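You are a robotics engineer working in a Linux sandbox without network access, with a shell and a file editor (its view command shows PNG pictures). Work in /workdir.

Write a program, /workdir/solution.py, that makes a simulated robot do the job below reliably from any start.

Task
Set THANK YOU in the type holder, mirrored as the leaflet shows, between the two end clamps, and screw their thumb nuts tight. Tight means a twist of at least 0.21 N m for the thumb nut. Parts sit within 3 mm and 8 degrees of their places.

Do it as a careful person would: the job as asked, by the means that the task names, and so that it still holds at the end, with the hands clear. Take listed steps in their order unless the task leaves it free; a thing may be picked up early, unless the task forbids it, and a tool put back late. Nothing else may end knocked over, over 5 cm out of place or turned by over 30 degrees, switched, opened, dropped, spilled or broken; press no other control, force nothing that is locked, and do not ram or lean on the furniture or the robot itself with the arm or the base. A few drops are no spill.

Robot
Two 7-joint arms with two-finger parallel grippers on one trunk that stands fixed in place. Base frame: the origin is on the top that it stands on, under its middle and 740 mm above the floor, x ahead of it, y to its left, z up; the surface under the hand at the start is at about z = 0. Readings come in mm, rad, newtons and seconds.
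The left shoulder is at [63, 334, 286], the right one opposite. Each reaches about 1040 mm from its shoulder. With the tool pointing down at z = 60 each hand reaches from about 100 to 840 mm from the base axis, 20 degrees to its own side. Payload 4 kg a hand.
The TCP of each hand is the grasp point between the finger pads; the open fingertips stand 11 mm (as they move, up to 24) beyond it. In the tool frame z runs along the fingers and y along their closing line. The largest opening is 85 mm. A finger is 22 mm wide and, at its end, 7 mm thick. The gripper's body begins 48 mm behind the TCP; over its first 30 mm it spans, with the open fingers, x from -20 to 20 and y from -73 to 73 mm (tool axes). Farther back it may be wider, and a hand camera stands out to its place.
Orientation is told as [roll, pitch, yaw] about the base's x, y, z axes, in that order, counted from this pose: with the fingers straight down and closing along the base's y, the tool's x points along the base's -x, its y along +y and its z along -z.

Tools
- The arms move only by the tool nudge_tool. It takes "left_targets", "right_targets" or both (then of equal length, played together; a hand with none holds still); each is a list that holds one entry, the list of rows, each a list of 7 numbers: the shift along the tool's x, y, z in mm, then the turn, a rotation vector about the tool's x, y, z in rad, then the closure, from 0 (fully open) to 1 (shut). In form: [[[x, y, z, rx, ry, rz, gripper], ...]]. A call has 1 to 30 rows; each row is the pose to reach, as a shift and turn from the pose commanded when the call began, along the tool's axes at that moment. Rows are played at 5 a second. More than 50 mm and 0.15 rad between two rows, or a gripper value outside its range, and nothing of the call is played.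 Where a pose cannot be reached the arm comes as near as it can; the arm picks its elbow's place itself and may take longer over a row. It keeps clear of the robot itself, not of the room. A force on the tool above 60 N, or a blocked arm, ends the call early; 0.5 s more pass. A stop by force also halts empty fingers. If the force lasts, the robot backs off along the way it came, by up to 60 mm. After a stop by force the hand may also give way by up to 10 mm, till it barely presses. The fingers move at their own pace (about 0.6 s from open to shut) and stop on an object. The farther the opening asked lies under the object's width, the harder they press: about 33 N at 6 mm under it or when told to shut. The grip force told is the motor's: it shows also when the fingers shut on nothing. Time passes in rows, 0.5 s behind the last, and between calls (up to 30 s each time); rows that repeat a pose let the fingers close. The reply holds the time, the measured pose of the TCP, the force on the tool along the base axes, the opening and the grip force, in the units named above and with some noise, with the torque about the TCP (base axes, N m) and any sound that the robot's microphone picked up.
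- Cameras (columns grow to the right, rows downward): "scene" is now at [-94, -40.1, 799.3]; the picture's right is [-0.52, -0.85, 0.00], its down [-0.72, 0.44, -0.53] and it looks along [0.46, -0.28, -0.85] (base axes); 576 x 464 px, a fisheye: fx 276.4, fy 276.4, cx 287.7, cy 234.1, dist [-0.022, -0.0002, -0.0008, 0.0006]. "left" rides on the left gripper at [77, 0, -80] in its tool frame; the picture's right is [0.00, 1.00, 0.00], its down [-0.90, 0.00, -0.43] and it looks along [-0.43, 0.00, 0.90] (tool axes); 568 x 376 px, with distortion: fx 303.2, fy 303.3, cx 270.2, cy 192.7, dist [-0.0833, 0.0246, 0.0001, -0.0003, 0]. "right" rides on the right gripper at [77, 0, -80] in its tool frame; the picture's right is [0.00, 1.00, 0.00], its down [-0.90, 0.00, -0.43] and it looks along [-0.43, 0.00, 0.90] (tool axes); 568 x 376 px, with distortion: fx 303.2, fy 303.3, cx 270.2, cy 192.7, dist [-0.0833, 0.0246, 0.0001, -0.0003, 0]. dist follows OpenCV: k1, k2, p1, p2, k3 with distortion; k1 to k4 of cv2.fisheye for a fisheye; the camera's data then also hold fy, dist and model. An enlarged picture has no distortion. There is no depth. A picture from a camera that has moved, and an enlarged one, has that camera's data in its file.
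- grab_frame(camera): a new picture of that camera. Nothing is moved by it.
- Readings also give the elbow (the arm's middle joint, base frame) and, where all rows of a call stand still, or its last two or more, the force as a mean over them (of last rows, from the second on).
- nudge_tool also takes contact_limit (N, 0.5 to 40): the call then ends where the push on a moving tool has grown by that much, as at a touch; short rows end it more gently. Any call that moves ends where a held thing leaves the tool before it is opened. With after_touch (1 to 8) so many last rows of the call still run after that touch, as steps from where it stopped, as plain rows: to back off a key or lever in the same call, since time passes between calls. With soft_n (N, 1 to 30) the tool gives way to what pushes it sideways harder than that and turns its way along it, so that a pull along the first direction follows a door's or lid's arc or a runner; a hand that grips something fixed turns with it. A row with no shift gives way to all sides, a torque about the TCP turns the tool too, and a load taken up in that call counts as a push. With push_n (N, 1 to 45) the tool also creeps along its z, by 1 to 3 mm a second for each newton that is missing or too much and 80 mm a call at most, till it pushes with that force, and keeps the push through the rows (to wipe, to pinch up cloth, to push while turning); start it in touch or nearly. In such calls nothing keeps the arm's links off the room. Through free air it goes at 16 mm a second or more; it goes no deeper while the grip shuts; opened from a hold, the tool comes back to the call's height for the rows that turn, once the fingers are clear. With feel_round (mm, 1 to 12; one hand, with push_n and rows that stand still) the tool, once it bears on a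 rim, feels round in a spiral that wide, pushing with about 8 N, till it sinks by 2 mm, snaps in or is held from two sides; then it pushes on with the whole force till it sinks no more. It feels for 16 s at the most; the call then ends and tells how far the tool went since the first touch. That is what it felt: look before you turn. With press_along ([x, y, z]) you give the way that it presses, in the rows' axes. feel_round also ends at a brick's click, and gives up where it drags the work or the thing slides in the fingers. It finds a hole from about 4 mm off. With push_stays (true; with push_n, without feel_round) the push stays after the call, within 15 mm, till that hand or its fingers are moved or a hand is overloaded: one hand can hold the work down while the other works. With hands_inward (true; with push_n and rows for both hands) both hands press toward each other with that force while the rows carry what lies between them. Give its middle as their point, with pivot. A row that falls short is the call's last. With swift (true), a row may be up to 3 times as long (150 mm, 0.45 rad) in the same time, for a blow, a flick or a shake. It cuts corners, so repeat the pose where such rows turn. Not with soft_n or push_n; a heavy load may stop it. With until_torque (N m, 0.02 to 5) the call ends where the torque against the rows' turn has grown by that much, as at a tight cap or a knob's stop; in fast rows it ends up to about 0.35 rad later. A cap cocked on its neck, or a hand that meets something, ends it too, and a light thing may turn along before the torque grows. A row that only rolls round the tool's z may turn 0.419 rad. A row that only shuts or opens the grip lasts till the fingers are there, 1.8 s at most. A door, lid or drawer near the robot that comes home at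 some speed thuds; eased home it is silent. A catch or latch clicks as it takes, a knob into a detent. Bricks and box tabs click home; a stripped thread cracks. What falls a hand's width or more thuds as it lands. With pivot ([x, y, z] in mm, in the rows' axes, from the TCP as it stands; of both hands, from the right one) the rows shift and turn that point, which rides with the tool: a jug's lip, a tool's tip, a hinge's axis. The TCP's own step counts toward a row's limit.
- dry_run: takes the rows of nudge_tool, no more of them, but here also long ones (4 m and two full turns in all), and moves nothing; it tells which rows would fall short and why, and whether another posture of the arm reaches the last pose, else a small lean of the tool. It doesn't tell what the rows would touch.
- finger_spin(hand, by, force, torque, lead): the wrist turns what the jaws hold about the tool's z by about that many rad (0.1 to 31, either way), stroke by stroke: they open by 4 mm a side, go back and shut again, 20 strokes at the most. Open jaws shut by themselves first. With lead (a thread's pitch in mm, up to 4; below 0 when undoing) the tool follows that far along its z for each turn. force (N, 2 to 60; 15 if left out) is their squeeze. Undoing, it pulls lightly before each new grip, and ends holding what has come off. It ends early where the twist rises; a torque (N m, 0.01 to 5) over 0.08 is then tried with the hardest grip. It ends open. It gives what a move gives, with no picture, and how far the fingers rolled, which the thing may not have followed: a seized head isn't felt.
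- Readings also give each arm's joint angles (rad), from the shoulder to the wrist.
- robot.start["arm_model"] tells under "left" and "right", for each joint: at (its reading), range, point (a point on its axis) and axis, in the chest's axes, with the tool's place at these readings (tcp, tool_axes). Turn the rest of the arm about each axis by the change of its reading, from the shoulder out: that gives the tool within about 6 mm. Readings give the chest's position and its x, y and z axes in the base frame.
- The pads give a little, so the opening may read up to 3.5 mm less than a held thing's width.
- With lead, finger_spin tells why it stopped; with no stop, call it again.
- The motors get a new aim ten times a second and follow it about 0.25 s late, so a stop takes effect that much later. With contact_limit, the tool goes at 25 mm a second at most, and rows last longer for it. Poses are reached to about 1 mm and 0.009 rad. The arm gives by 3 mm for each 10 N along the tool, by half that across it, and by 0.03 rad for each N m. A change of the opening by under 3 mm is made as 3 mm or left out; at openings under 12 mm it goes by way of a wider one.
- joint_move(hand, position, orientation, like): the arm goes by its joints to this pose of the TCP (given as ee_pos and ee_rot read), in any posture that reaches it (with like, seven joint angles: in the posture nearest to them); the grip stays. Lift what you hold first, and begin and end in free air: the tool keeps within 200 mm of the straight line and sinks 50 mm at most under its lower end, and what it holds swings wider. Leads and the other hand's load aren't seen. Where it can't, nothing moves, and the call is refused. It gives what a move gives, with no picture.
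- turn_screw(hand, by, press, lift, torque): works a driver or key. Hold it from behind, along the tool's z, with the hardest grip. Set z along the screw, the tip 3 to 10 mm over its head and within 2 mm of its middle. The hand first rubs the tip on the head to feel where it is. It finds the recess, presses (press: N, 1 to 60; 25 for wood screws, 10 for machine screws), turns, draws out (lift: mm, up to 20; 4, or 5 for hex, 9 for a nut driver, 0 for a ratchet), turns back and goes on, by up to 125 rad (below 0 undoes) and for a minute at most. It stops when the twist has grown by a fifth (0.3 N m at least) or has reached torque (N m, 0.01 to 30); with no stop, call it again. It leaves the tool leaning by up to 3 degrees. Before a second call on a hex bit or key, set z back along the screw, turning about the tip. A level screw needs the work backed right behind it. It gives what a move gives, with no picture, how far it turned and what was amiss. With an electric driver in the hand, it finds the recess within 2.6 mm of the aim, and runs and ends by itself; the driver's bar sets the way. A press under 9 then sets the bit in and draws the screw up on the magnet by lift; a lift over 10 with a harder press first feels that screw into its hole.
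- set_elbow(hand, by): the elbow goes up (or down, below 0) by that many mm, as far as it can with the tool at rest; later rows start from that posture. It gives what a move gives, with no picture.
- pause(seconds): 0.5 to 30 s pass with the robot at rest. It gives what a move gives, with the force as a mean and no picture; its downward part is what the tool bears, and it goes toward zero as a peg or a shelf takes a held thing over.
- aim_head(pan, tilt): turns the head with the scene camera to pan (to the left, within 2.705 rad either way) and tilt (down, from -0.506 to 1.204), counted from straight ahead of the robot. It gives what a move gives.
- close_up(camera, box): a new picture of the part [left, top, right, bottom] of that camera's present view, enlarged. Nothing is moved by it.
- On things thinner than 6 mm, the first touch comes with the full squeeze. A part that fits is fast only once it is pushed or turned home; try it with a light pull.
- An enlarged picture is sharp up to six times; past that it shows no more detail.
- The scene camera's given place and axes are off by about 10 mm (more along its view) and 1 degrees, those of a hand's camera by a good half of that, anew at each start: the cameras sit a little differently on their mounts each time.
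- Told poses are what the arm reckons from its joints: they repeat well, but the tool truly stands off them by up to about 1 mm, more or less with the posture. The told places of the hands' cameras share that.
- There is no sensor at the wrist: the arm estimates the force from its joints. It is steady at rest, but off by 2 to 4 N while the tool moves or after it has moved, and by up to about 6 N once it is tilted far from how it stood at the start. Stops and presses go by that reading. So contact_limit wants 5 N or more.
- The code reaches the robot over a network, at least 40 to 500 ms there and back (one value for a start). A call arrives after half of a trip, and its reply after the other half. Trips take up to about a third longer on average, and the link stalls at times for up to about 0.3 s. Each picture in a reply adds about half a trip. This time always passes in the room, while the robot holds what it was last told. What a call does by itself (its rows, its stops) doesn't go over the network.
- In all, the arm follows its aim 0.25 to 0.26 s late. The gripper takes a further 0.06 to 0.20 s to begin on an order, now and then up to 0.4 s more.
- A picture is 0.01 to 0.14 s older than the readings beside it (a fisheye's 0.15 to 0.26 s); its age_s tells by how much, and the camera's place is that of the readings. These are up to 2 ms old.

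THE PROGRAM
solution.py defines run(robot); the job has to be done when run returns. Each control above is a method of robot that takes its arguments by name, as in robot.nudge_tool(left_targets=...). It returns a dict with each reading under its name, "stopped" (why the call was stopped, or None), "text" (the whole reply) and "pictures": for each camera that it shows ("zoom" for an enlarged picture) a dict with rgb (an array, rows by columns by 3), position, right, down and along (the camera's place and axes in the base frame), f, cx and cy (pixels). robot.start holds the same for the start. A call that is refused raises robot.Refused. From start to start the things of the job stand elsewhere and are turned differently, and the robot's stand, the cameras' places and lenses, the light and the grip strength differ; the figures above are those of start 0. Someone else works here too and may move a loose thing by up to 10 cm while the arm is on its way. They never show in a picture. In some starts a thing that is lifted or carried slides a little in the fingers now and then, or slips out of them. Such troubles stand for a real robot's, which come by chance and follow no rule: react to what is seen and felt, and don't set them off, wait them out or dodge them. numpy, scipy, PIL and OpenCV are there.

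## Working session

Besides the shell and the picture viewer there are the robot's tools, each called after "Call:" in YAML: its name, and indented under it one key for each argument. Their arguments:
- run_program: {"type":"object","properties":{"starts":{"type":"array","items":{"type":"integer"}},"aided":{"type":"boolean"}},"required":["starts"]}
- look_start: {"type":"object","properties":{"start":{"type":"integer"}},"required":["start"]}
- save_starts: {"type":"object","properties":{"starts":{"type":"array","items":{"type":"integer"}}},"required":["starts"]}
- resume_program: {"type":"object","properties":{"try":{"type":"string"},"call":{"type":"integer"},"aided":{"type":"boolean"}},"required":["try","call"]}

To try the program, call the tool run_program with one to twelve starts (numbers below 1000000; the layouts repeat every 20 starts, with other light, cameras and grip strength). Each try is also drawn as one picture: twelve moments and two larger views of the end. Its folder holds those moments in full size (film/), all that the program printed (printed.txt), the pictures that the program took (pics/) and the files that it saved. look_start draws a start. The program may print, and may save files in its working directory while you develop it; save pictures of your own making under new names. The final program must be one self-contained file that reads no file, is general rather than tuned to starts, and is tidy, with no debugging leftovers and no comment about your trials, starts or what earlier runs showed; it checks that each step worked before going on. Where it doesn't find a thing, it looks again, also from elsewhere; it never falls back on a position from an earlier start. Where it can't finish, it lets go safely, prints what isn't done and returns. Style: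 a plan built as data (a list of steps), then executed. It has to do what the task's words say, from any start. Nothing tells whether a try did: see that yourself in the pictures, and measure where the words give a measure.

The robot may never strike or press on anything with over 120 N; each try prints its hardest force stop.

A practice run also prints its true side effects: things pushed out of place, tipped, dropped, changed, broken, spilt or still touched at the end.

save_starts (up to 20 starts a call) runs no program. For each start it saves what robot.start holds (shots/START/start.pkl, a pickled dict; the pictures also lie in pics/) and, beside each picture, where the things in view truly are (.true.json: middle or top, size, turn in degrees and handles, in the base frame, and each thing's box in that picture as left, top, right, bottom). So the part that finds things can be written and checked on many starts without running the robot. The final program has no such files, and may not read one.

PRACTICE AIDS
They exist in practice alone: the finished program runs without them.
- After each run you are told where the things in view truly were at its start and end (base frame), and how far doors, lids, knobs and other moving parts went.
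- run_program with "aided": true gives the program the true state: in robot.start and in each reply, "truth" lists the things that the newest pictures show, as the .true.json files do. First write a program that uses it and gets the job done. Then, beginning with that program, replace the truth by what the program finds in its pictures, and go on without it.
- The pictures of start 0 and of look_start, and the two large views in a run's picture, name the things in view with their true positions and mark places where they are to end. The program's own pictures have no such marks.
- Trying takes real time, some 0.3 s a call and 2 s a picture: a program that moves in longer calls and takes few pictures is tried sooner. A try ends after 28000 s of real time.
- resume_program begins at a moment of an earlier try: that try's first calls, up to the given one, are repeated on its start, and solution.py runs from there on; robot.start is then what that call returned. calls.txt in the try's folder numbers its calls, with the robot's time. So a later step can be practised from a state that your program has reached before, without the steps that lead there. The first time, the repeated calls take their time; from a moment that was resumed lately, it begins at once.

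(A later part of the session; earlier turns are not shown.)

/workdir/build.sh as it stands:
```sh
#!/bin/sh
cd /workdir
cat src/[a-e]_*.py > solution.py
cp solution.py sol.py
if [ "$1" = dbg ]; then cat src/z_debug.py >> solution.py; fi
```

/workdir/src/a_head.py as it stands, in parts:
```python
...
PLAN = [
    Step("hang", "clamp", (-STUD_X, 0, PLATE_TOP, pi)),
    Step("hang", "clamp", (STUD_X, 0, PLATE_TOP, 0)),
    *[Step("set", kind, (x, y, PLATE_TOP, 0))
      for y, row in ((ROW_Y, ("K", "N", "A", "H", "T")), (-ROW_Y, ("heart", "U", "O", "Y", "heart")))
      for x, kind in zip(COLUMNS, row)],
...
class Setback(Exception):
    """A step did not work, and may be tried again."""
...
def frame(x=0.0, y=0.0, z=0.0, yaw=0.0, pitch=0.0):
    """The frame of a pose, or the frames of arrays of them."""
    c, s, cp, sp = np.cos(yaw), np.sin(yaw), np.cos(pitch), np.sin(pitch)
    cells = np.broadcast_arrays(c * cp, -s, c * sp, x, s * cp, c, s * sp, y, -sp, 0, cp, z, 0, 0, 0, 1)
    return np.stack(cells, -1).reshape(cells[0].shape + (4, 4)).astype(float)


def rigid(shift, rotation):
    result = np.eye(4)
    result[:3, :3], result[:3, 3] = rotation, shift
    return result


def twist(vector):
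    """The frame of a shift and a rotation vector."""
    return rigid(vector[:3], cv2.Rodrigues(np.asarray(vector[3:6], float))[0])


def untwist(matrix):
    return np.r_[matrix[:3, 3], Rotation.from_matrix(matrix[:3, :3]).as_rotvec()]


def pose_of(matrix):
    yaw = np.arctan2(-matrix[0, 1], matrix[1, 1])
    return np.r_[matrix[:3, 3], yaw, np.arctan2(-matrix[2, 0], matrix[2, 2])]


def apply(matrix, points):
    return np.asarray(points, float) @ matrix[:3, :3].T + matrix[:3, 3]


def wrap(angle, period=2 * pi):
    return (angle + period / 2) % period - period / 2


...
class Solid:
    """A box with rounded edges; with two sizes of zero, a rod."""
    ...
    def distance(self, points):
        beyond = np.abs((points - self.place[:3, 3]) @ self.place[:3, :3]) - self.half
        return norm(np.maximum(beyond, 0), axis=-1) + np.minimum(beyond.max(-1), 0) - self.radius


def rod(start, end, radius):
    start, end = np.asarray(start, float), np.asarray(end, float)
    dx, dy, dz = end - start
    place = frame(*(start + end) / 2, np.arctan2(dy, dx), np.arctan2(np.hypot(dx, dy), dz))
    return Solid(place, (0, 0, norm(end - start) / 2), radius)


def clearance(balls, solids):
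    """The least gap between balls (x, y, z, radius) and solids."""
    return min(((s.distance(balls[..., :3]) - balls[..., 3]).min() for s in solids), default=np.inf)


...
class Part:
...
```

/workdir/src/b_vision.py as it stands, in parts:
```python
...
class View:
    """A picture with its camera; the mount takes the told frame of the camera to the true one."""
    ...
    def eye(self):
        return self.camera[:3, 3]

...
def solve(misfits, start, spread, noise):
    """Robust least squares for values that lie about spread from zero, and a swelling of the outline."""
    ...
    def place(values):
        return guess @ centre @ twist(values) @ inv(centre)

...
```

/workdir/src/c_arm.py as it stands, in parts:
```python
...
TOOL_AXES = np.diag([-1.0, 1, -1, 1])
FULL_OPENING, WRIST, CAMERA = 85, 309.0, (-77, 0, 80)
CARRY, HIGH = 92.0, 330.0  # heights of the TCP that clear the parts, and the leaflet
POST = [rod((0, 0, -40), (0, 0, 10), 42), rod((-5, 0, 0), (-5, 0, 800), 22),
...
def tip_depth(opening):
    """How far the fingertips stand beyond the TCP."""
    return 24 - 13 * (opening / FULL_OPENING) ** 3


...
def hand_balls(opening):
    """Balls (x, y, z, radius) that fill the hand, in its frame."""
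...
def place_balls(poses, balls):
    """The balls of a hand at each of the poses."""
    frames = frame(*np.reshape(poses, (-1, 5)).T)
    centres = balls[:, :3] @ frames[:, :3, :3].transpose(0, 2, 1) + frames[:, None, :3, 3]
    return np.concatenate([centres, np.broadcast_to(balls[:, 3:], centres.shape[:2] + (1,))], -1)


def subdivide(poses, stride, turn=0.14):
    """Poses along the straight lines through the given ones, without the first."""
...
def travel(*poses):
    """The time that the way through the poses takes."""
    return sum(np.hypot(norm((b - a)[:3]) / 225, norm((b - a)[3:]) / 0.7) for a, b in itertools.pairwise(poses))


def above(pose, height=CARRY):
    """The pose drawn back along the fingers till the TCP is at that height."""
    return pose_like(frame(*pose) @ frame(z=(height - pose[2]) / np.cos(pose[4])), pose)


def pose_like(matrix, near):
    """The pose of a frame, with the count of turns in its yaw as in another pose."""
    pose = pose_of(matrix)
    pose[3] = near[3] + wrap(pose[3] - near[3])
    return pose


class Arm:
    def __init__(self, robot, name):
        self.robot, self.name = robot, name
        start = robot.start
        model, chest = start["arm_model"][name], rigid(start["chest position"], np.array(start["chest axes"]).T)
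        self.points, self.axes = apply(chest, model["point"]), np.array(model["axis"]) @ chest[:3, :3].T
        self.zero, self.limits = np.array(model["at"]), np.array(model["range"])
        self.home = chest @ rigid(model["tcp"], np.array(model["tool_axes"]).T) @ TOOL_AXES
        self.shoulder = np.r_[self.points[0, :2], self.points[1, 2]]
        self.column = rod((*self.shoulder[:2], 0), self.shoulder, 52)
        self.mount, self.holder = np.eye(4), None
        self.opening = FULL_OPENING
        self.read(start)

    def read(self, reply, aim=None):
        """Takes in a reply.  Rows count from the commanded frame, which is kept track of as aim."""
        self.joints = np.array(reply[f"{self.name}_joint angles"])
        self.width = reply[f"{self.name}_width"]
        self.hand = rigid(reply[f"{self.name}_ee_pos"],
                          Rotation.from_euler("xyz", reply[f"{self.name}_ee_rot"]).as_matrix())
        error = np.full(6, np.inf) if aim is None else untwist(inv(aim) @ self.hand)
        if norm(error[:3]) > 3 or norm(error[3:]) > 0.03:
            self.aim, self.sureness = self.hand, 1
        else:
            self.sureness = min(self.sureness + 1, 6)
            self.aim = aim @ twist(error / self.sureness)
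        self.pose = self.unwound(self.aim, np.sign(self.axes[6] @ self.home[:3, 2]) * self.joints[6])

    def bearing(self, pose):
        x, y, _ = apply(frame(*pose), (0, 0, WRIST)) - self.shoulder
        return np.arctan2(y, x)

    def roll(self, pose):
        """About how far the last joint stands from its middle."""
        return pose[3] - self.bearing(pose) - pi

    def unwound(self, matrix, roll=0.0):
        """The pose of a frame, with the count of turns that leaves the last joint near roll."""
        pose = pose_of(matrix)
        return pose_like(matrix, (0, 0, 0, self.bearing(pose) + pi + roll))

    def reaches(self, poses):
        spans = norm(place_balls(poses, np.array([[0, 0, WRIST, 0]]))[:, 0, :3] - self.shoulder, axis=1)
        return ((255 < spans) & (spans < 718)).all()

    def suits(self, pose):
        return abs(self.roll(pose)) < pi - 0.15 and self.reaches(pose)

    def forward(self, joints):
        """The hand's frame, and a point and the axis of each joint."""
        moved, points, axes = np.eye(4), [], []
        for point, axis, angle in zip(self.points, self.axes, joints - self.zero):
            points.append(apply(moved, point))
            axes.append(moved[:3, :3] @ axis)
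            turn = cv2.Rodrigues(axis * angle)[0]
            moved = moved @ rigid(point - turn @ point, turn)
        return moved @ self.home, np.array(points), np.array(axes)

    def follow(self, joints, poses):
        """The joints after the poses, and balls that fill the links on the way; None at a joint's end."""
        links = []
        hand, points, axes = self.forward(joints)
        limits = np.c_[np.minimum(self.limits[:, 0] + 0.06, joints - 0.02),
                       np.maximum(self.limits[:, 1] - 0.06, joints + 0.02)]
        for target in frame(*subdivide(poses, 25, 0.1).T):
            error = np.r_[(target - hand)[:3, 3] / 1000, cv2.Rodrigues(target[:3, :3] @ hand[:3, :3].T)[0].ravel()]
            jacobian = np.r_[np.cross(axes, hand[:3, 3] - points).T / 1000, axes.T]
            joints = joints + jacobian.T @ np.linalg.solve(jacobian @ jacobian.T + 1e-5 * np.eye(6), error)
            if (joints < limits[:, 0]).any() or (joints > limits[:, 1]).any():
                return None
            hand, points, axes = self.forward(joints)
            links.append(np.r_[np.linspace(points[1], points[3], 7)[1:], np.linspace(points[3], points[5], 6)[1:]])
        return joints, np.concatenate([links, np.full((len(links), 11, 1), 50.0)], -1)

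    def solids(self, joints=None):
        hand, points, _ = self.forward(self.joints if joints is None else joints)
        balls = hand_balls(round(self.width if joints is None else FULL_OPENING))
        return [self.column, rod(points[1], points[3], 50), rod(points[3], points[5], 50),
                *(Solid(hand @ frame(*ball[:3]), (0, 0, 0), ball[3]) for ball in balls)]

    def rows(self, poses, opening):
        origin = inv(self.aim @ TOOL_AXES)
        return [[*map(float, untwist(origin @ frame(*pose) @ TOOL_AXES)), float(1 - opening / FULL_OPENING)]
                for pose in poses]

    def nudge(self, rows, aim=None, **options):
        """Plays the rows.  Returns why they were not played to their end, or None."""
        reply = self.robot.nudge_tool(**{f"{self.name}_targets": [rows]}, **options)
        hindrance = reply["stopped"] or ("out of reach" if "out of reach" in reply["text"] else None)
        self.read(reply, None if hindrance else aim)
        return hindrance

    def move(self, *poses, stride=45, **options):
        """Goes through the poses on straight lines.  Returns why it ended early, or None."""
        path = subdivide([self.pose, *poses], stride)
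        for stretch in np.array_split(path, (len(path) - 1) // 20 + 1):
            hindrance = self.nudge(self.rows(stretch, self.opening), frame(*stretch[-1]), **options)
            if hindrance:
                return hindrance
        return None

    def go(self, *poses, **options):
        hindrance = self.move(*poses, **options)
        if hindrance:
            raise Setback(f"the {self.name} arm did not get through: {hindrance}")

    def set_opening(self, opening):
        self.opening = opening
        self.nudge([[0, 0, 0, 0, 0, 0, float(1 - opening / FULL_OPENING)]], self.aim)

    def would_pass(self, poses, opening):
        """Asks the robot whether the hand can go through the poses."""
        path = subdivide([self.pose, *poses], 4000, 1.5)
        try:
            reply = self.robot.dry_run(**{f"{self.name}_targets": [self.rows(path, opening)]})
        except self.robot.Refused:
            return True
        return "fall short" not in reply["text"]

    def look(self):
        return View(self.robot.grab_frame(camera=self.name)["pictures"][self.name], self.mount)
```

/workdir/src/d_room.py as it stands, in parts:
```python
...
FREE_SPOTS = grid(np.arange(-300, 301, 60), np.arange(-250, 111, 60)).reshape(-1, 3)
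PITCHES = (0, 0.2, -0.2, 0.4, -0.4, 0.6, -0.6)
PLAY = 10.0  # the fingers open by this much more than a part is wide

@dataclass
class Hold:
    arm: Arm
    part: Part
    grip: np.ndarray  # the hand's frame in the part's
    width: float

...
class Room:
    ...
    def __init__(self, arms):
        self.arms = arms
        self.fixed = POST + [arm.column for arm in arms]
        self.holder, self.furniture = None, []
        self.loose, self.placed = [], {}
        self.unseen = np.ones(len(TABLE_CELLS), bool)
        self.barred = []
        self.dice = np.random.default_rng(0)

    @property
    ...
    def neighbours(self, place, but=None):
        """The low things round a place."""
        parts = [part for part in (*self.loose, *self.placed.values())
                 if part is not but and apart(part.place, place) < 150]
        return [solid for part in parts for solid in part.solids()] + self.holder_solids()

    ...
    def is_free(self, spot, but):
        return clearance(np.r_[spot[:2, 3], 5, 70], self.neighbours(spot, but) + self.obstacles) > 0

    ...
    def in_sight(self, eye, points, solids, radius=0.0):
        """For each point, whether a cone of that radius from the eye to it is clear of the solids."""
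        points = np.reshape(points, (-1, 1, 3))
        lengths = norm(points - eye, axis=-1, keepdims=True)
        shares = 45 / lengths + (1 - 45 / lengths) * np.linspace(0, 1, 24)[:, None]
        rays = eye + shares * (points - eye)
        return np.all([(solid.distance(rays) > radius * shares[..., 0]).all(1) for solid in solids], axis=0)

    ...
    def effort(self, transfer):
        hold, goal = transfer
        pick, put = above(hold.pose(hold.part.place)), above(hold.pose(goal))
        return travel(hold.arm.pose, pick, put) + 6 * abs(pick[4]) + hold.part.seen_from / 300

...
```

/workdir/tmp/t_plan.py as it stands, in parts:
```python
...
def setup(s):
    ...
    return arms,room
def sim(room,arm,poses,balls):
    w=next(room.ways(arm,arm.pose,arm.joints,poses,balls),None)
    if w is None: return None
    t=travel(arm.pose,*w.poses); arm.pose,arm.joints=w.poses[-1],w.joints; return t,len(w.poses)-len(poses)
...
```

```bash
cd /workdir; python3 - <<'E'
p='/workdir/src/c_arm.py'; s=open(p).read()
a=s.index("class Arm:"); 
s=s[:a]+'''class Arm:
    def __init__(self, robot, name):
        self.robot, self.name = robot, name
        start = robot.start
        model, chest = start["arm_model"][name], rigid(start["chest position"], np.array(start["chest axes"]).T)
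        self.points, self.axes = apply(chest, model["point"]), np.array(model["axis"]) @ chest[:3, :3].T
        self.zero, self.limits = np.array(model["at"]), np.array(model["range"]) + [0.05, -0.05]
        self.limits[1, 0] = 0.05  # the upper arm is not to lean back
        self.home = chest @ rigid(model["tcp"], np.array(model["tool_axes"]).T) @ TOOL_AXES
        self.senses = np.sign([self.axes[0, 2], self.axes[6] @ self.home[:3, 2]])
        self.shoulder = np.r_[self.points[0, :2], self.points[1, 2]]
        self.column = rod((*self.shoulder[:2], 0), self.shoulder, 50)
        self.mount, self.holder = np.eye(4), None
        self.opening = FULL_OPENING
        self.read(start)

    # Its geometry

    def bearing(self, pose):
        x, y, _ = apply(frame(*pose), (0, 0, WRIST)) - self.shoulder
        return np.arctan2(y, x)

    def roll(self, pose):
        """About how far the last joint stands from its middle."""
        return pose[3] - self.bearing(pose) - pi

    def unwound(self, matrix, roll=0.0):
        """The pose of a frame, with the count of turns that leaves the last joint near roll."""
        return pose_like(matrix, (0, 0, 0, self.bearing(pose_of(matrix)) + pi + roll))

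    def strain(self, pose):
        """0 well inside the arm's range, and 1 at its end."""
        span = norm(apply(frame(*pose), (0, 0, WRIST)) - self.shoulder)
        return max(0, (310 - span) / 45, (span - 680) / 40, (abs(self.roll(pose)) - 2.6) / 0.38)

    def forward(self, joints):
        """The hand's frame, and a point and the axis of each joint."""
        moved, points, axes = np.eye(4), [], []
        for point, axis, angle in zip(self.points, self.axes, joints - self.zero):
            points.append(apply(moved, point))
            axes.append(moved[:3, :3] @ axis)
            turn = cv2.Rodrigues(axis * angle)[0]
            moved = moved @ rigid(point - turn @ point, turn)
        return moved @ self.home, np.array(points), np.array(axes)

    def toward(self, joints, target, free=1):
        """The joints after the least move of the free ones toward a frame, and balls that fill the links."""
        hand, points, axes = self.forward(joints)
        error = np.r_[(target - hand)[:3, 3] / 1000, cv2.Rodrigues(target[:3, :3] @ hand[:3, :3].T)[0].ravel()]
        jacobian = np.r_[np.cross(axes, hand[:3, 3] - points).T / 1000, axes.T] * free
        change = jacobian.T @ np.linalg.solve(jacobian @ jacobian.T + 1e-5 * np.eye(6), error)
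        centres = np.r_[np.linspace(points[1], points[3], 7)[1:], np.linspace(points[3], points[5], 6)[1:]]
        return joints + change / max(1, 2 * norm(change)), np.c_[centres, np.full(len(centres), LINK)]

    def posture(self, pose):
        """The joints for a pose with the elbow at its highest."""
        joints = np.array([self.senses[0] * self.bearing(pose), 0.6, 0, 1.7, 0, 0.85, self.senses[1] * self.roll(pose)])
        for _ in range(8):
            joints, _ = self.toward(joints, frame(*pose), np.arange(7) != 2)
        return joints

    def follow(self, joints, poses):
        """Balls that fill the links on the way through the poses; None if a joint comes to its end."""
        low, high = self.limits.T
        if joints is self.joints:
            low, high = np.minimum(low, joints - 0.03), np.maximum(high, joints + 0.03)
        links = []
        for target in frame(*subdivide([*poses, poses[-1]], 25, 0.1).T):
            joints, balls = self.toward(joints, target)
            if (joints < low).any() or (joints > high).any():
                return None
            links.append(balls)
        return np.vstack(links)

    def solids(self, pose=None):
        """What the arm fills now, or would fill at a pose."""
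        hand, points, _ = self.forward(self.joints if pose is None else self.posture(pose))
        return [rod(points[1], points[3], LINK), rod(points[3], points[5], LINK),
                *(Solid(hand @ frame(*ball[:3]), (0, 0, 0), ball[3]) for ball in hand_balls(round(self.width)))]

    # Its controls

    def read(self, reply, aim=None):
        """Takes in a reply.  Rows count from the commanded frame, which is kept track of as aim."""
        self.joints = np.array(reply[f"{self.name}_joint angles"])
        self.width = reply[f"{self.name}_width"]
        self.hand = rigid(reply[f"{self.name}_ee_pos"],
                          Rotation.from_euler("xyz", reply[f"{self.name}_ee_rot"]).as_matrix())
        error = np.full(6, np.inf) if aim is None else untwist(inv(aim) @ self.hand)
        if norm(error[:3]) > 3 or norm(error[3:]) > 0.03:
            self.aim, self.sureness = self.hand, 1
        else:
            self.sureness = min(self.sureness + 1, 6)
            self.aim = aim @ twist(error / self.sureness)
        self.pose = self.unwound(self.aim, self.senses[1] * self.joints[6])

    def rows(self, poses):
        origin = inv(self.aim @ TOOL_AXES)
        return [[*map(float, untwist(origin @ frame(*pose) @ TOOL_AXES)), float(1 - self.opening / FULL_OPENING)]
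                for pose in poses]

    def nudge(self, rows, aim=None, **options):
        """Plays the rows.  Returns why they were not played to their end, or None."""
        reply = self.robot.nudge_tool(**{f"{self.name}_targets": [rows]}, **options)
        hindrance = reply["stopped"] or ("out of reach" if "out of reach" in reply["text"] else None)
        self.read(reply, None if hindrance else aim)
        return hindrance

    def stay(self, count=1, **options):
        return self.nudge([[0, 0, 0, 0, 0, 0, float(1 - self.opening / FULL_OPENING)]] * count,
                          None if options else self.aim, **options)

    def move(self, *poses, stride=45, **options):
        """Goes through the poses on straight lines.  Returns why it ended early, or None."""
        path = subdivide([self.pose, *poses], stride)
        while len(path):
            count = min(30, *np.flatnonzero(np.abs(path[:, 3] - self.pose[3]) > 2.8), len(path))
            hindrance = self.nudge(self.rows(path[:count]), frame(*path[count - 1]), **options)
            if hindrance:
                return hindrance
            path = path[count:]
        return None

    def go(self, *poses, **options):
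        hindrance = self.move(*poses, **options)
        if hindrance:
            raise Setback(f"the {self.name} arm did not get through: {hindrance}")

    def feel(self, *poses):
        """Goes slowly.  Returns whether it got there without being stopped by a touch."""
        return not self.move(*poses, stride=4, contact_limit=14)

    def set_opening(self, opening):
        self.opening = opening
        self.stay()

    def would_pass(self, poses):
        """Asks the robot whether the hand can go through the poses."""
        try:
            reply = self.robot.dry_run(**{f"{self.name}_targets": [self.rows(subdivide([self.pose, *poses], 4000, 1.5))]})
        except self.robot.Refused:
            return True
        return "fall short" not in reply["text"]

    def raise_elbow(self):
        if abs(self.joints[2]) > 0.45:
            self.read(self.robot.set_elbow(hand=self.name, by=300), self.aim)

    def unfold(self):
        """Brings an arm that leans back into its plain posture, with the hand where it is."""
        pose = np.r_[self.pose[:3], self.bearing(self.pose) + pi, 0]
        self.read(self.robot.joint_move(hand=self.name, position=pose[:3].tolist(),
                                        orientation=[0, 0, float(wrap(pose[3]))], like=self.posture(pose).tolist()))

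    def look(self):
        return View(self.robot.grab_frame(camera=self.name)["pictures"][self.name], self.mount)


'''
s=s.replace("FULL_OPENING, WRIST, CAMERA = 85, 309.0, (-77, 0, 80)","FULL_OPENING, WRIST, LINK, CAMERA = 85, 309.0, 48.0, (-77, 0, 80)")
open(p,'w').write(s)

p='/workdir/src/d_room.py'; s=open(p).read()
a=s.index("    # Ways")
s=s[:a]+'''    # Ways

    def ways(self, arm, start, joints, end, balls, others=()):
        """The clear ways between two poses, each as its poses and the balls that fill what the arm sweeps."""
        solids = self.obstacles + list(others)
        margin = min(20, clearance(place_balls([start, end], balls), solids) - 1)
        clear = (vias for vias in detours(start, end)
                 if all(arm.strain(via) < 1 for via in vias)
                 and clearance(place_balls(subdivide([start, *vias, end], 20, 0.1), balls), solids) > margin)
        for vias in itertools.islice(clear, 30):
            links = arm.follow(joints, [start, *vias, end])
            if links is not None and clearance(links, [s for s in solids if s is not arm.column]) > min(5, margin):
                hand = place_balls(subdivide([start, *vias, end], 20, 0.1), balls)
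                yield [*vias, end], np.vstack([hand.reshape(-1, 4), links])

    def allows(self, arm, poses, balls, margin):
        """Whether the arm can go straight from the first of the poses to the last."""
        if max(map(arm.strain, poses)) > 1:
            return False
        if any(arm is other and travel(poses[0], pose) < 0.15 for other, pose in self.barred):
            return False
        if clearance(place_balls(np.linspace(poses[0], poses[-1], 5), balls), self.obstacles) < margin:
            return False
        links = arm.follow(arm.posture(poses[0]), poses)
        return links is not None and clearance(links, [s for s in self.obstacles if s is not arm.column]) > 6

    def fits(self, hold, place, low_things=()):
        """Whether the hand can come down to the part, or with it, at that place."""
        pose, balls = hold.pose(place), hold.balls()
        return (clearance(place_balls(np.linspace(pose, above(pose), 7), balls), low_things) > 0.9
                and self.allows(hold.arm, [above(pose), pose], balls, 4))

    def holds(self, part, any_way=False):
        """The holds by which a part can be taken: those to put it in by, or any."""
        shape, low_things = part.shape, self.neighbours(part.place, part) + [TABLE]
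        for arm, (x, turn, width, direct), pitch in itertools.product(self.arms, shape.holds, PITCHES):
            if any_way or (direct and not pitch):
                tips = frame(x, 0, shape.tip_height + 11 * abs(np.sin(pitch)), turn, pitch)
                hold = Hold(arm, part, tips @ frame(z=tip_depth(width)), width)
                if self.fits(hold, part.place, low_things):
                    yield hold

    def goals(self, hold, step):
        """The frames in which the hold can put its part in place."""
        symmetry = hold.part.shape.symmetry
        for yaw in np.arange(symmetry) * 2 * pi / symmetry:
            goal = hold.arm.holder @ frame(*step.place) @ frame(yaw=yaw)
            if step.action != "screw" or 0.6 < hold.arm.roll(hold.pose(goal)) < 2.2:
                yield goal

    def spots(self, holder, but):
        """Frames on the table in which a part can be laid down."""
        places = [holder @ frame(*spot) for spot in FREE_SPOTS]
        return [place @ frame(yaw=yaw) for place in places if self.is_free(place, but)
                for yaw in np.arange(0.2, 2 * pi, pi / 3)]

    def can_carry(self, hold, goal):
        arm, pick, put = hold.arm, above(hold.pose(hold.part.place)), above(hold.pose(goal))
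        return self.fits(hold, goal) and any(self.ways(arm, pick, arm.posture(pick), put, hold.balls()))

    def can_fetch(self, hold):
        arm = hold.arm
        return any(self.ways(arm, arm.pose, arm.joints, above(hold.pose(hold.part.place)), hold.balls()))

    def is_handy(self, part, step):
        """Whether a part can be put in place with ease from where it lies."""
        return any(self.can_carry(hold, goal) for hold in self.holds(part)
                   if not hold.arm.strain(hold.pose(part.place)) for goal in self.goals(hold, step))

    def plan(self, step):
        """A hold, the part's goal, and whether that is its place in the holder and not just a handier one."""
        parts = [part for part in self.loose if part.kind == step.kind]
        transfers = [(hold, goal) for part in parts for hold in self.holds(part) for goal in self.goals(hold, step)]
        for hold, goal in sorted(transfers, key=lambda transfer: effort(*transfer)):
            if self.can_carry(hold, goal) and self.can_fetch(hold):
                return hold, goal, True
        holds = [hold for part in parts for hold in self.holds(part, any_way=True)]
        for hold in sorted(holds, key=lambda hold: effort(hold, hold.part.place))[:12]:
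            spots = [spot for spot in self.spots(hold.arm.holder, hold.part) if hold.arm.strain(hold.pose(spot)) < 0.6]
            if self.can_fetch(hold):
                handy = (spot for spot in sorted(spots, key=lambda spot: effort(hold, spot))
                         if self.fits(hold, spot) and self.is_handy(Part(step.kind, spot), step))
                for spot in itertools.islice(handy, 5):
                    if self.can_carry(hold, spot):
                        return hold, spot, False
        return None

    def outlooks(self, point, heights):
        """Arms and poses from which a hand's camera has the point in the middle, the handiest first."""
        choices = [(arm, arm.unwound(frame(*point[:2], height, yaw) @ frame(39 - 0.48 * height)))
                   for arm in self.arms for height in heights for yaw in np.arange(0, 2 * pi, pi / 6)]
        for arm, pose in sorted(choices, key=lambda choice: travel(choice[0].pose, choice[1])):
            if (self.in_sight(apply(frame(*pose), CAMERA), point, self.obstacles, 10)[0]
                    and self.allows(arm, [pose], hand_balls(FULL_OPENING), 20)):
                yield arm, pose

    def rests(self, arm):
        """Poses high over the table and away from the holder, the handiest first."""
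        poses = [arm.unwound(frame(*arm.shoulder[:2], HIGH, yaw) @ frame(-radius))
                 for radius in (360, 460) for yaw in np.arange(0.8, 5.5, 0.25)]
        for pose in sorted(poses, key=lambda pose: travel(arm.pose, pose)):
            x, y, _ = apply(inv(self.holder), pose[:3])
            if abs(x) < 800 and np.hypot(x, y) > 280 and self.allows(arm, [pose], hand_balls(FULL_OPENING), 30):
                yield pose


'''
s=s.replace('''@dataclass
class Way:
    poses: list
    joints: np.ndarray  # at its end
    sweep: np.ndarray  # balls that fill all that the arm passes through
''','''def effort(hold, goal):
    """A rough measure in seconds, by which plain, near and well seen holds come first."""
    arm, pick, put = hold.arm, hold.pose(hold.part.place), hold.pose(goal)
    awkwardness = 8 * abs(pick[4]) + 3 * max(arm.strain(pick), arm.strain(put)) ** 2
    return travel(arm.pose, above(pick), above(put)) + awkwardness + hold.part.seen_from / 300


def detours(start, end):
    """Lists of poses to go by between two poses, the quickest first."""
    dice = np.random.default_rng(0)

    def raised(pose, height):
        return np.r_[pose[:2], max(pose[2], height), pose[3:]]

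    def astray(share):
        pose, turned = (start + (end - start) * k for k in (share, np.clip(dice.normal(share, 0.3), 0, 1)))
        return np.r_[dice.normal(pose[:2], 120), dice.uniform(CARRY, HIGH + 30), turned[3:]]

    yield []
    choices = [[np.r_[start[:3], end[3:]]], [np.r_[end[:3], start[3:]]], [raised(end, start[2])],
               [raised(start, end[2])], [raised(start, HIGH), raised(end, HIGH)]]
    choices += [[astray(0.5)] for _ in range(80)] + [[astray(0.2), astray(0.8)] for _ in range(200)]
    yield from sorted(choices, key=lambda vias: travel(start, *vias, end) + 0.3 * len(vias))
''')
s=s.replace("        self.dice = np.random.default_rng(0)\n","")
s=s.replace("PITCHES = (0, 0.2, -0.2, 0.4, -0.4, 0.6, -0.6)","PITCHES = np.arange(-4, 5) * 0.2\nTABLE = Solid(frame(z=-50), (2000, 2000, 50))")
open(p,'w').write(s)

p='/workdir/tmp/t_plan.py'; s=open(p).read()
a=s.index("def sim(")
s=s[:a]+'''def sim(room,arm,pose,balls):
    w=next(room.ways(arm,arm.pose,arm.joints,pose,balls),None)
    if w is None: return None
    t=travel(arm.pose,*w[0]); j=arm.joints
    for T in frame(*subdivide([arm.pose,*w[0]],25,.1).T): j,_=arm.toward(j,T)
    if abs(j[2])>.45: j=arm.posture(pose); sim.resets+=1
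    arm.pose,arm.joints=pose,j; return round(float(t),1),len(w[0])-1
def shuffle(room,seed):
    g=np.random.default_rng(seed); P=[p.place for p in room.loose]; kinds=[p.kind for p in room.loose]
    B=[i for i,k in enumerate(kinds) if k not in('clamp','nut')]; perm=dict(zip(B,g.permutation(B)))
    for i,p in enumerate(room.loose):
        c=10.5*(p.kind=='clamp'); p.place=P[perm.get(i,i)]@frame(-c)@frame(yaw=g.uniform(0,7))@frame(c)
if __name__=='__main__':
  seed=int(sys.argv[1])
  for s in [int(a) for a in sys.argv[2:]]:
    arms,room=setup(s); T=0; t0=time.time(); sim.resets=0; out=[]; rel=0
    if seed: shuffle(room,seed*100+s)
    for a in arms:
        a.pose=np.r_[a.pose[:2],330,a.bearing(a.pose)+pi,0]; a.joints=a.posture(a.pose)
    for step in PLAN:
        if not any(q.kind==step.kind for q in room.loose): continue
        for k in range(3):
            t=time.time(); p=room.plan(step)
            if p is None: out.append(('  ',step.kind,'NO PLAN',[pose_of(q.place)[[0,1,3]] for q in room.loose if q.kind==step.kind],round(time.time()-t,1))); break
            hold,goal,final=p; arm=hold.arm; pick,put=hold.pose(hold.part.place),hold.pose(goal); rel+=not final
            a=sim(room,arm,above(pick),hold.balls()); b=a and sim(room,arm,above(put),hold.balls())
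            if (k and not final) or not b or time.time()-t>6 or abs(pick[4])>.5: out.append(('  ',step.kind,arm.name,'final' if final else 'RELOC',pick,put,a,b,round(time.time()-t,1)))
            if not b: continue
            T+=a[0]+b[0]; hold.part.place=goal
            if final: room.loose.remove(hold.part); room.placed[step]=hold.part; break
    print('START',s,'travel',round(T),'cpu',round(time.time()-t0),'resets',sim.resets,'reloc',rel,'left',len(room.loose))
    for o in out: print(*o)
    sys.stdout.flush()
'''
open(p,'w').write(s)
E
./build.sh; export OMP_NUM_THREADS=1; (python3 tmp/t_plan.py 0 0 1 2 3 4 5 6 7 8 9 > tmp/p1.txt 2>&1 &); timeout 550 python3 tmp/t_plan.py 0 10 11 12 13 14 16 17 18 19 > tmp/p2.txt 2>&1; sleep 5; cat tmp/p1.txt tmp/p2.txt
```

```text
START 0 travel 62 cpu 4 resets 8 reloc 3 left 0
START 1 travel 73 cpu 2 resets 7 reloc 0 left 0
START 2 travel 64 cpu 3 resets 11 reloc 3 left 0
START 3 travel 69 cpu 3 resets 10 reloc 2 left 0
START 4 travel 56 cpu 2 resets 2 reloc 2 left 0
START 5 travel 57 cpu 2 resets 7 reloc 1 left 0
START 6 travel 82 cpu 4 resets 6 reloc 2 left 0
   H right RELOC [  19.34 -241.87   39.28    5.15   -0.6 ] [ 123.76 -196.74   39.28    4.14   -0.6 ] (5.9, 2) (2.0, 1) 2.2
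START 7 travel 71 cpu 5 resets 10 reloc 3 left 0
START 8 travel 71 cpu 6 resets 8 reloc 4 left 0
   clamp right RELOC [ 89.47 149.88  24.36   6.23   0.2 ] [120.58 195.03  24.36   5.18   0.2 ] (0.3, 0) (2.0, 1) 1.7
START 9 travel 73 cpu 5 resets 6 reloc 3 left 0
START 10 travel 62 cpu 2 resets 10 reloc 1 left 0
START 11 travel 72 cpu 5 resets 7 reloc 3 left 0
START 12 travel 64 cpu 3 resets 7 reloc 3 left 0
START 13 travel 66 cpu 5 resets 9 reloc 4 left 1
   Y left RELOC [ 237.17 -401.24   38.92    2.22    0.2 ] [ 141.71 -229.71   38.92    2.03    0.2 ] (1.0, 0) None 1.1
   Y left RELOC [ 237.17 -401.24   38.92    2.22    0.2 ] [ 141.71 -229.71   38.92    2.03    0.2 ] (0.0, 0) None 0.8
   Y left RELOC [ 237.17 -401.24   38.92    2.22    0.2 ] [ 141.71 -229.71   38.92    2.03    0.2 ] (0.0, 0) None 1.0
START 14 travel 50 cpu 1 resets 4 reloc 0 left 0
START 16 travel 77 cpu 21 resets 9 reloc 6 left 0
   O right RELOC [-79.77 -72.37  37.91   6.67  -0.8 ] [ 239.96 -291.58   37.91    4.13   -0.8 ] (6.6, 1) (4.2, 1) 14.4
START 17 travel 66 cpu 2 resets 7 reloc 2 left 0
START 18 travel 69 cpu 4 resets 5 reloc 2 left 0
START 19 travel 62 cpu 10 resets 4 reloc 7 left 1
   Y left RELOC [ 149.42 -196.33   38.53    0.72    0.2 ] [  89.42 -196.08   38.53    0.72    0.2 ] (0.0, 0) (0.3, 0) 1.1
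   Y left RELOC [  89.42 -196.08   38.53    0.72    0.2 ] [  89.67 -136.08   38.53    0.72    0.2 ] (0.0, 0) (0.3, 0) 2.5
```

```bash
cd /workdir; cat > tmp/t_plan2.py <<'E'
import sys; sys.path.insert(0,'/workdir/tmp'); from t_plan import *
s=int(sys.argv[1]); K=sys.argv[2]
arms,room=setup(s)
for a in arms:
    a.pose=np.r_[a.pose[:2],330,a.bearing(a.pose)+pi,0]; a.joints=a.posture(a.pose)
for step in PLAN:
    if not any(q.kind==step.kind for q in room.loose): continue
    for k in range(3):
        p=room.plan(step); hold,goal,final=p; arm=hold.arm; pick,put=hold.pose(hold.part.place),hold.pose(goal)
        if k and not final:
            print(step,[ (a.pose,a.joints) for a in arms])
            for h in room.holds(hold.part):
                for g in room.goals(h,step):
                    print(h.arm.name,h.pose(h.part.place),h.pose(g),room.can_carry(h,g),room.can_fetch(h))
                    a=h.arm; e=above(h.pose(h.part.place)); print(clearance(place_balls([a.pose,e],h.balls()),room.obstacles))
                    for v in itertools.islice(detours(a.pose,e),12):
                        l=a.follow(a.joints,[a.pose,*v,e]); print('   ',v,round(clearance(place_balls(subdivide([a.pose,*v,e],20,.1),h.balls()),room.obstacles),1), None if l is None else clearance(l,[s for s in room.obstacles if s is not a.column]))
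            sys.exit()
        a=sim(room,arm,above(pick),hold.balls()); b=a and sim(room,arm,above(put),hold.balls())
        if not b: continue
        hold.part.place=goal
        if final: room.loose.remove(hold.part); room.placed[step]=hold.part; break
E
python3 tmp/t_plan2.py 19 Y; python3 tmp/t_plan2.py 8 clamp
```

```text
Traceback (most recent call last):
  File "/workdir/tmp/t_plan2.py", line 19, in <module>
    a=sim(room,arm,above(pick),hold.balls()); b=a and sim(room,arm,above(put),hold.balls())
                                                      ~~~^^^^^^^^^^^^^^^^^^^^^^^^^^^^^^^^^^
  File "/workdir/tmp/t_plan.py", line 31, in sim
    if abs(j[2])>.45: j=arm.posture(pose); sim.resets+=1
                                           ^^^^^^^^^^
AttributeError: 'function' object has no attribute 'resets'
Traceback (most recent call last):
  File "/workdir/tmp/t_plan2.py", line 19, in <module>
    a=sim(room,arm,above(pick),hold.balls()); b=a and sim(room,arm,above(put),hold.balls())
                                                      ~~~^^^^^^^^^^^^^^^^^^^^^^^^^^^^^^^^^^
  File "/workdir/tmp/t_plan.py", line 31, in sim
    if abs(j[2])>.45: j=arm.posture(pose); sim.resets+=1
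                                           ^^^^^^^^^^
AttributeError: 'function' object has no attribute 'resets'
```

```bash
cd /workdir; sed -i 's/^def shuffle/sim.resets=0\ndef shuffle/' tmp/t_plan.py; python3 tmp/t_plan2.py 19 Y; python3 tmp/t_plan2.py 8 clamp
```

```text
Step(action='set', kind='Y', place=(23.70000000000001, -28.4, 12.0, 0)) [(array([ 157.57, -189.18,   92.  ,    0.72,    0.2 ]), array([ 1.07,  0.72, -0.32,  1.62,  0.05,  0.74,  1.07])), (array([387.17,  99.64,  92.  ,   1.77,  -0.  ]), array([ 0.82,  0.77, -0.18,  1.46,  0.16,  0.93, -2.41]))]
left [ 145.94 -199.38   36.81    3.86   -0.  ] [ 247.44 -223.49   48.81    1.57   -0.  ] True False
34.1958911061848
    [] 27.7 -46.900152151117176
    [array([ 145.94, -199.38,   92.  ,    3.86,   -0.  ])] 27.7 -46.900152151117176
    [array([ 157.57, -189.18,   92.  ,    0.72,    0.2 ])] 27.7 -46.899293865224344
    [array([  94.59, -174.68,  108.86,    3.05,    0.05])] 24.8 -52.67675102658318
    [array([ 202.61, -149.73,  103.54,    2.61,    0.08])] 34.5 -46.50144047399105
    [array([ 135.9 , -117.43,   96.43,    2.41,    0.09])] 34.6 -47.71769277866901
    [array([ 176.01, -110.98,  109.71,    2.22,    0.1 ])] 36.5 -46.426988469098696
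    [array([ 157.57, -189.18,   92.  ,    3.86,   -0.  ])] 29.2 -46.85906532358571
    [array([ 145.94, -199.38,   92.  ,    0.72,    0.2 ])] 14.2 -46.77932552251502
    [array([ 214.14, -251.47,  144.03,    1.88,    0.13])] 27.1 -39.807012028865365
    [array([ 116.05, -257.88,  164.32,    2.77,    0.07])] -28.9 -40.248475150041
    [array([ 216.66, -168.52,  175.14,    2.14,    0.11])] 34.8 -37.54825812971313
Step(action='hang', kind='clamp', place=(100.0, 0, 12.0, 0)) [(array([540.5 ,  57.5 , 330.  ,   2.63,   0.  ]), array([0.51, 0.6 , 0.  , 0.95, 0.  , 1.59, 0.  ])), (array([121.46, 148.15,  92.  ,   6.23,   0.4 ]), array([ 1.27,  0.73,  0.12,  1.62, -0.55,  1.01,  2.26]))]
right [ 86.05 160.57  26.13   4.66  -0.  ] [ 336.07 -155.63   38.13    2.36   -0.  ] True False
13.767655102586147
    [] 13.8 -49.23277199784918
    [array([ 86.05, 160.57,  92.  ,   4.66,  -0.  ])] 13.8 -49.729408159853065
    [array([121.46, 148.15,  92.  ,   6.23,   0.4 ])] 13.8 -49.232908137810156
    [array([ 46.59, 173.96, 108.86,   5.06,   0.1 ])] 7.4 -60.54689156903293
    [array([154.61, 198.91, 103.54,   5.28,   0.16])] 9.6 -55.72823036745054
    [array([ 87.9 , 231.21,  96.43,   5.38,   0.18])] -27.3 -58.80805365579497
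    [array([128.01, 237.66, 109.71,   5.48,   0.21])] -23.7 -57.57567358173269
    [array([121.46, 148.15,  92.  ,   4.66,  -0.  ])] 13.8 -55.90881990527124
    [array([ 86.05, 160.57,  92.  ,   6.23,   0.4 ])] 13.5 -49.230670711440006
    [array([166.14,  97.17, 144.03,   5.65,   0.25])] 13.8 -53.41326163146404
    [array([ 68.04,  90.76, 164.32,   5.2 ,   0.14])] 13.8 -54.70165134827063
    [array([168.66, 180.12, 175.14,   5.52,   0.22])] 13.8 -53.90353416470748
```

```bash
cd /workdir; python3 - <<'E'
p='/workdir/src/c_arm.py'; s=open(p).read()
a=s.index("    def toward(self"); b=s.index("    def solids(self")
s=s[:a]+'''    def toward(self, joints, target, elbow_free=False):
        """The joints after their least move toward a frame, and balls that fill the links."""
        hand, points, axes = self.forward(joints)
        error = np.r_[(target - hand)[:3, 3] / 1000, cv2.Rodrigues(target[:3, :3] @ hand[:3, :3].T)[0].ravel()]
        jacobian = np.r_[np.cross(axes, hand[:3, 3] - points).T / 1000, axes.T] * [1, 1, elbow_free, 1, 1, 1, 1]
        change = jacobian.T @ np.linalg.solve(jacobian @ jacobian.T + 1e-5 * np.eye(6), error)
        centres = np.r_[np.linspace(points[1], points[3], 7)[1:], np.linspace(points[3], points[5], 6)[1:]]
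        return joints + change / max(1, 2 * norm(change)), np.c_[centres, np.full(len(centres), LINK)]

    def posture(self, pose):
        """The joints for a pose with the elbow at its highest."""
        joints = np.array([self.senses[0] * self.bearing(pose), 0.6, 0, 1.7, 0, 0.85, self.senses[1] * self.roll(pose)])
        for _ in range(8):
            joints, _ = self.toward(joints, frame(*pose))
        return joints

    def follow(self, joints, path, elbow_free=False):
        """For each pose of a path, how far the joints stay from their ends, and balls that fill the links."""
        spares, links = [], []
        for target in frame(*path.T):
            for _ in range(2):
                joints, balls = self.toward(joints, target, elbow_free)
            spares.append(min(*(joints - self.limits[:, 0]), *(self.limits[:, 1] - joints)))
            links.append(balls)
        return np.array(spares), np.array(links)

'''+s[b:]
s=s.replace('''np.array(model["range"]) + [0.05, -0.05]
        self.limits[1, 0] = 0.05  # the upper arm is not to lean back
''','''np.array(model["range"])
        self.limits[1, 0], self.limits[2] = 0, (-1, 1)  # the upper arm is to lean neither back nor far aside
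''')
a=s.index("    def move(self"); b=s.index("    def set_opening(self")
s=s[:a]+'''    def play(self, path, **options):
        return self.nudge(self.rows(path), frame(*path[-1]), **options)

    def move(self, *poses, stride=STRIDE, **options):
        """Goes through the poses on straight lines.  Returns why it ended early, or None."""
        path = subdivide([self.pose, *poses], stride)
        for stretch in np.array_split(path, (len(path) - 1) // ROWS + 1):
            hindrance = self.play(stretch, **options)
            if hindrance:
                return hindrance
        return None

    def go(self, *poses):
        hindrance = self.move(*poses)
        if hindrance:
            raise Setback(f"the {self.name} arm did not get through: {hindrance}")

    def feel(self, *poses):
        """Goes slowly.  Returns whether it got there without being stopped by a touch."""
        return not self.move(*poses, stride=4, contact_limit=14)

'''+s[b:]
a=s.index("    def would_pass(self"); b=s.index("    def unfold(self")
s=s[:a]+'''    def would_pass(self, path):
        reply = self.robot.dry_run(**{f"{self.name}_targets": [self.rows(path)]})
        return "fall short" not in reply["text"]

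    def raise_elbow(self):
        self.read(self.robot.set_elbow(hand=self.name, by=300), self.aim)

'''+s[b:]
s=s.replace("CARRY, HIGH = 92.0","ROWS, STRIDE = 20, 45.0\nCARRY, HIGH = 92.0")
s=s.replace('''    return min(((s.distance''','''    return min(((s.distance''')
open(p,'w').write(s)

p='/workdir/src/d_room.py'; s=open(p).read()
a=s.index("    def ways(self"); b=s.index("    def fits(self")
s=s[:a]+'''    def easy(self, arm, joints, path, others=(), elbow_free=False):
        """For each pose of a path, whether the joints are off their ends and the links are clear."""
        spares, links = arm.follow(joints, path, elbow_free)
        solids = [solid for solid in (*self.obstacles, *others) if solid is not arm.column]
        gaps = np.min([solid.distance(links[..., :3]).min(1) for solid in solids], axis=0) - LINK
        return (spares > 0.02) & (gaps > 0) if elbow_free else (spares > 0.06) & (gaps > 8)

    def way(self, arm, start, end, balls, others=()):
        """The poses of the quickest clear way between two, or None."""
        solids = [*self.obstacles, *others]
        margin = min(20, clearance(place_balls([start, end], balls), solids) - 1)
        clear = (vias for vias in detours(start, end) if all(arm.strain(via) < 1 for via in vias)
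                 and clearance(place_balls(subdivide([start, *vias, end], 20), balls), solids) > margin)
        for vias in itertools.islice(clear, 30):
            path = subdivide([start, *vias, end], STRIDE)
            if self.easy(arm, arm.posture(start), path, others)[1:].all():
                return path
        return None

    def allows(self, arm, poses, balls, margin):
        """Whether the arm can go straight through the poses."""
        if max(map(arm.strain, poses)) > 1:
            return False
        if any(arm is other and travel(poses[0], pose) < 0.15 for other, pose in self.barred):
            return False
        if clearance(place_balls(np.linspace(poses[0], poses[-1], 5), balls), self.obstacles) < margin:
            return False
        return self.easy(arm, arm.posture(poses[0]), np.array(poses)).all()

'''+s[b:]
s=s.replace("return self.fits(hold, goal) and any(self.ways(arm, pick, arm.posture(pick), put, hold.balls()))","return self.fits(hold, goal) and self.way(arm, pick, put, hold.balls()) is not None")
s=s.replace('''        arm = hold.arm
        return any(self.ways(arm, arm.pose, arm.joints, above(hold.pose(hold.part.place)), hold.balls()))''','''        return self.way(hold.arm, hold.arm.pose, above(hold.pose(hold.part.place)), hold.balls()) is not None''')
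open(p,'w').write(s)

p='/workdir/tmp/t_plan.py'; s=open(p).read()
a=s.index("def sim("); b=s.index("sim.resets=0\ndef shuffle")
s=s[:a]+'''def sim(room,arm,pose,balls):
    path=room.way(arm,arm.pose,pose,balls)
    if path is None: return None
    n=len(path); fresh=False; k=0
    while len(path):
        ok=room.easy(arm,arm.joints,path[:ROWS],elbow_free=True); c=len(ok) if ok.all() else np.argmin(ok)
        if c==0 and fresh: print('STUCK',arm.name,path[0]); return None
        for T in frame(*path[:c].T):
            for _ in range(2): arm.joints,_=arm.toward(arm.joints,T,True)
        if c: arm.pose=path[c-1]
        path=path[c:]; fresh=False
        if not ok.all() or abs(arm.joints[2])>.45: arm.joints=arm.posture(arm.pose); sim.resets+=1; fresh=True; k+=1
    return round(n/5,1),k
'''+s[b:]
open(p,'w').write(s)
E
./build.sh; export OMP_NUM_THREADS=1; (python3 tmp/t_plan.py 0 0 1 2 3 4 5 6 7 8 9 > tmp/p1.txt 2>&1 &); timeout 550 python3 tmp/t_plan.py 0 10 11 12 13 14 16 17 18 19 > tmp/p2.txt 2>&1; sleep 5; cat tmp/p1.txt tmp/p2.txt
```

```text
START 0 travel 61 cpu 4 resets 8 reloc 3 left 0
START 1 travel 71 cpu 3 resets 8 reloc 0 left 0
START 2 travel 61 cpu 4 resets 11 reloc 3 left 0
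START 3 travel 62 cpu 4 resets 8 reloc 2 left 0
START 4 travel 53 cpu 4 resets 2 reloc 2 left 0
START 5 travel 57 cpu 4 resets 10 reloc 1 left 0
START 6 travel 66 cpu 5 resets 5 reloc 1 left 1
   H NO PLAN [array([  25.  , -254.  ,   -2.71])] 1.5
START 7 travel 66 cpu 4 resets 11 reloc 2 left 0
START 8 travel 62 cpu 3 resets 10 reloc 3 left 0
START 9 travel 68 cpu 5 resets 7 reloc 3 left 0
START 10 travel 58 cpu 3 resets 10 reloc 1 left 0
START 11 travel 69 cpu 4 resets 6 reloc 3 left 0
START 12 travel 60 cpu 4 resets 7 reloc 3 left 0
START 13 travel 68 cpu 5 resets 9 reloc 2 left 0
START 14 travel 49 cpu 2 resets 4 reloc 0 left 0
START 16 travel 64 cpu 31 resets 8 reloc 4 left 1
   clamp right RELOC [-41.08 145.5   25.28   2.64  -0.6 ] [ 242.53 -295.98   25.28    3.08   -0.6 ] (1.8, 1) (3.2, 0) 0.8
   O NO PLAN [array([-64.  , -66.  ,  -1.19])] 26.5
START 17 travel 57 cpu 3 resets 7 reloc 2 left 0
START 18 travel 64 cpu 5 resets 4 reloc 2 left 0
START 19 travel 69 cpu 9 resets 8 reloc 5 left 0
```

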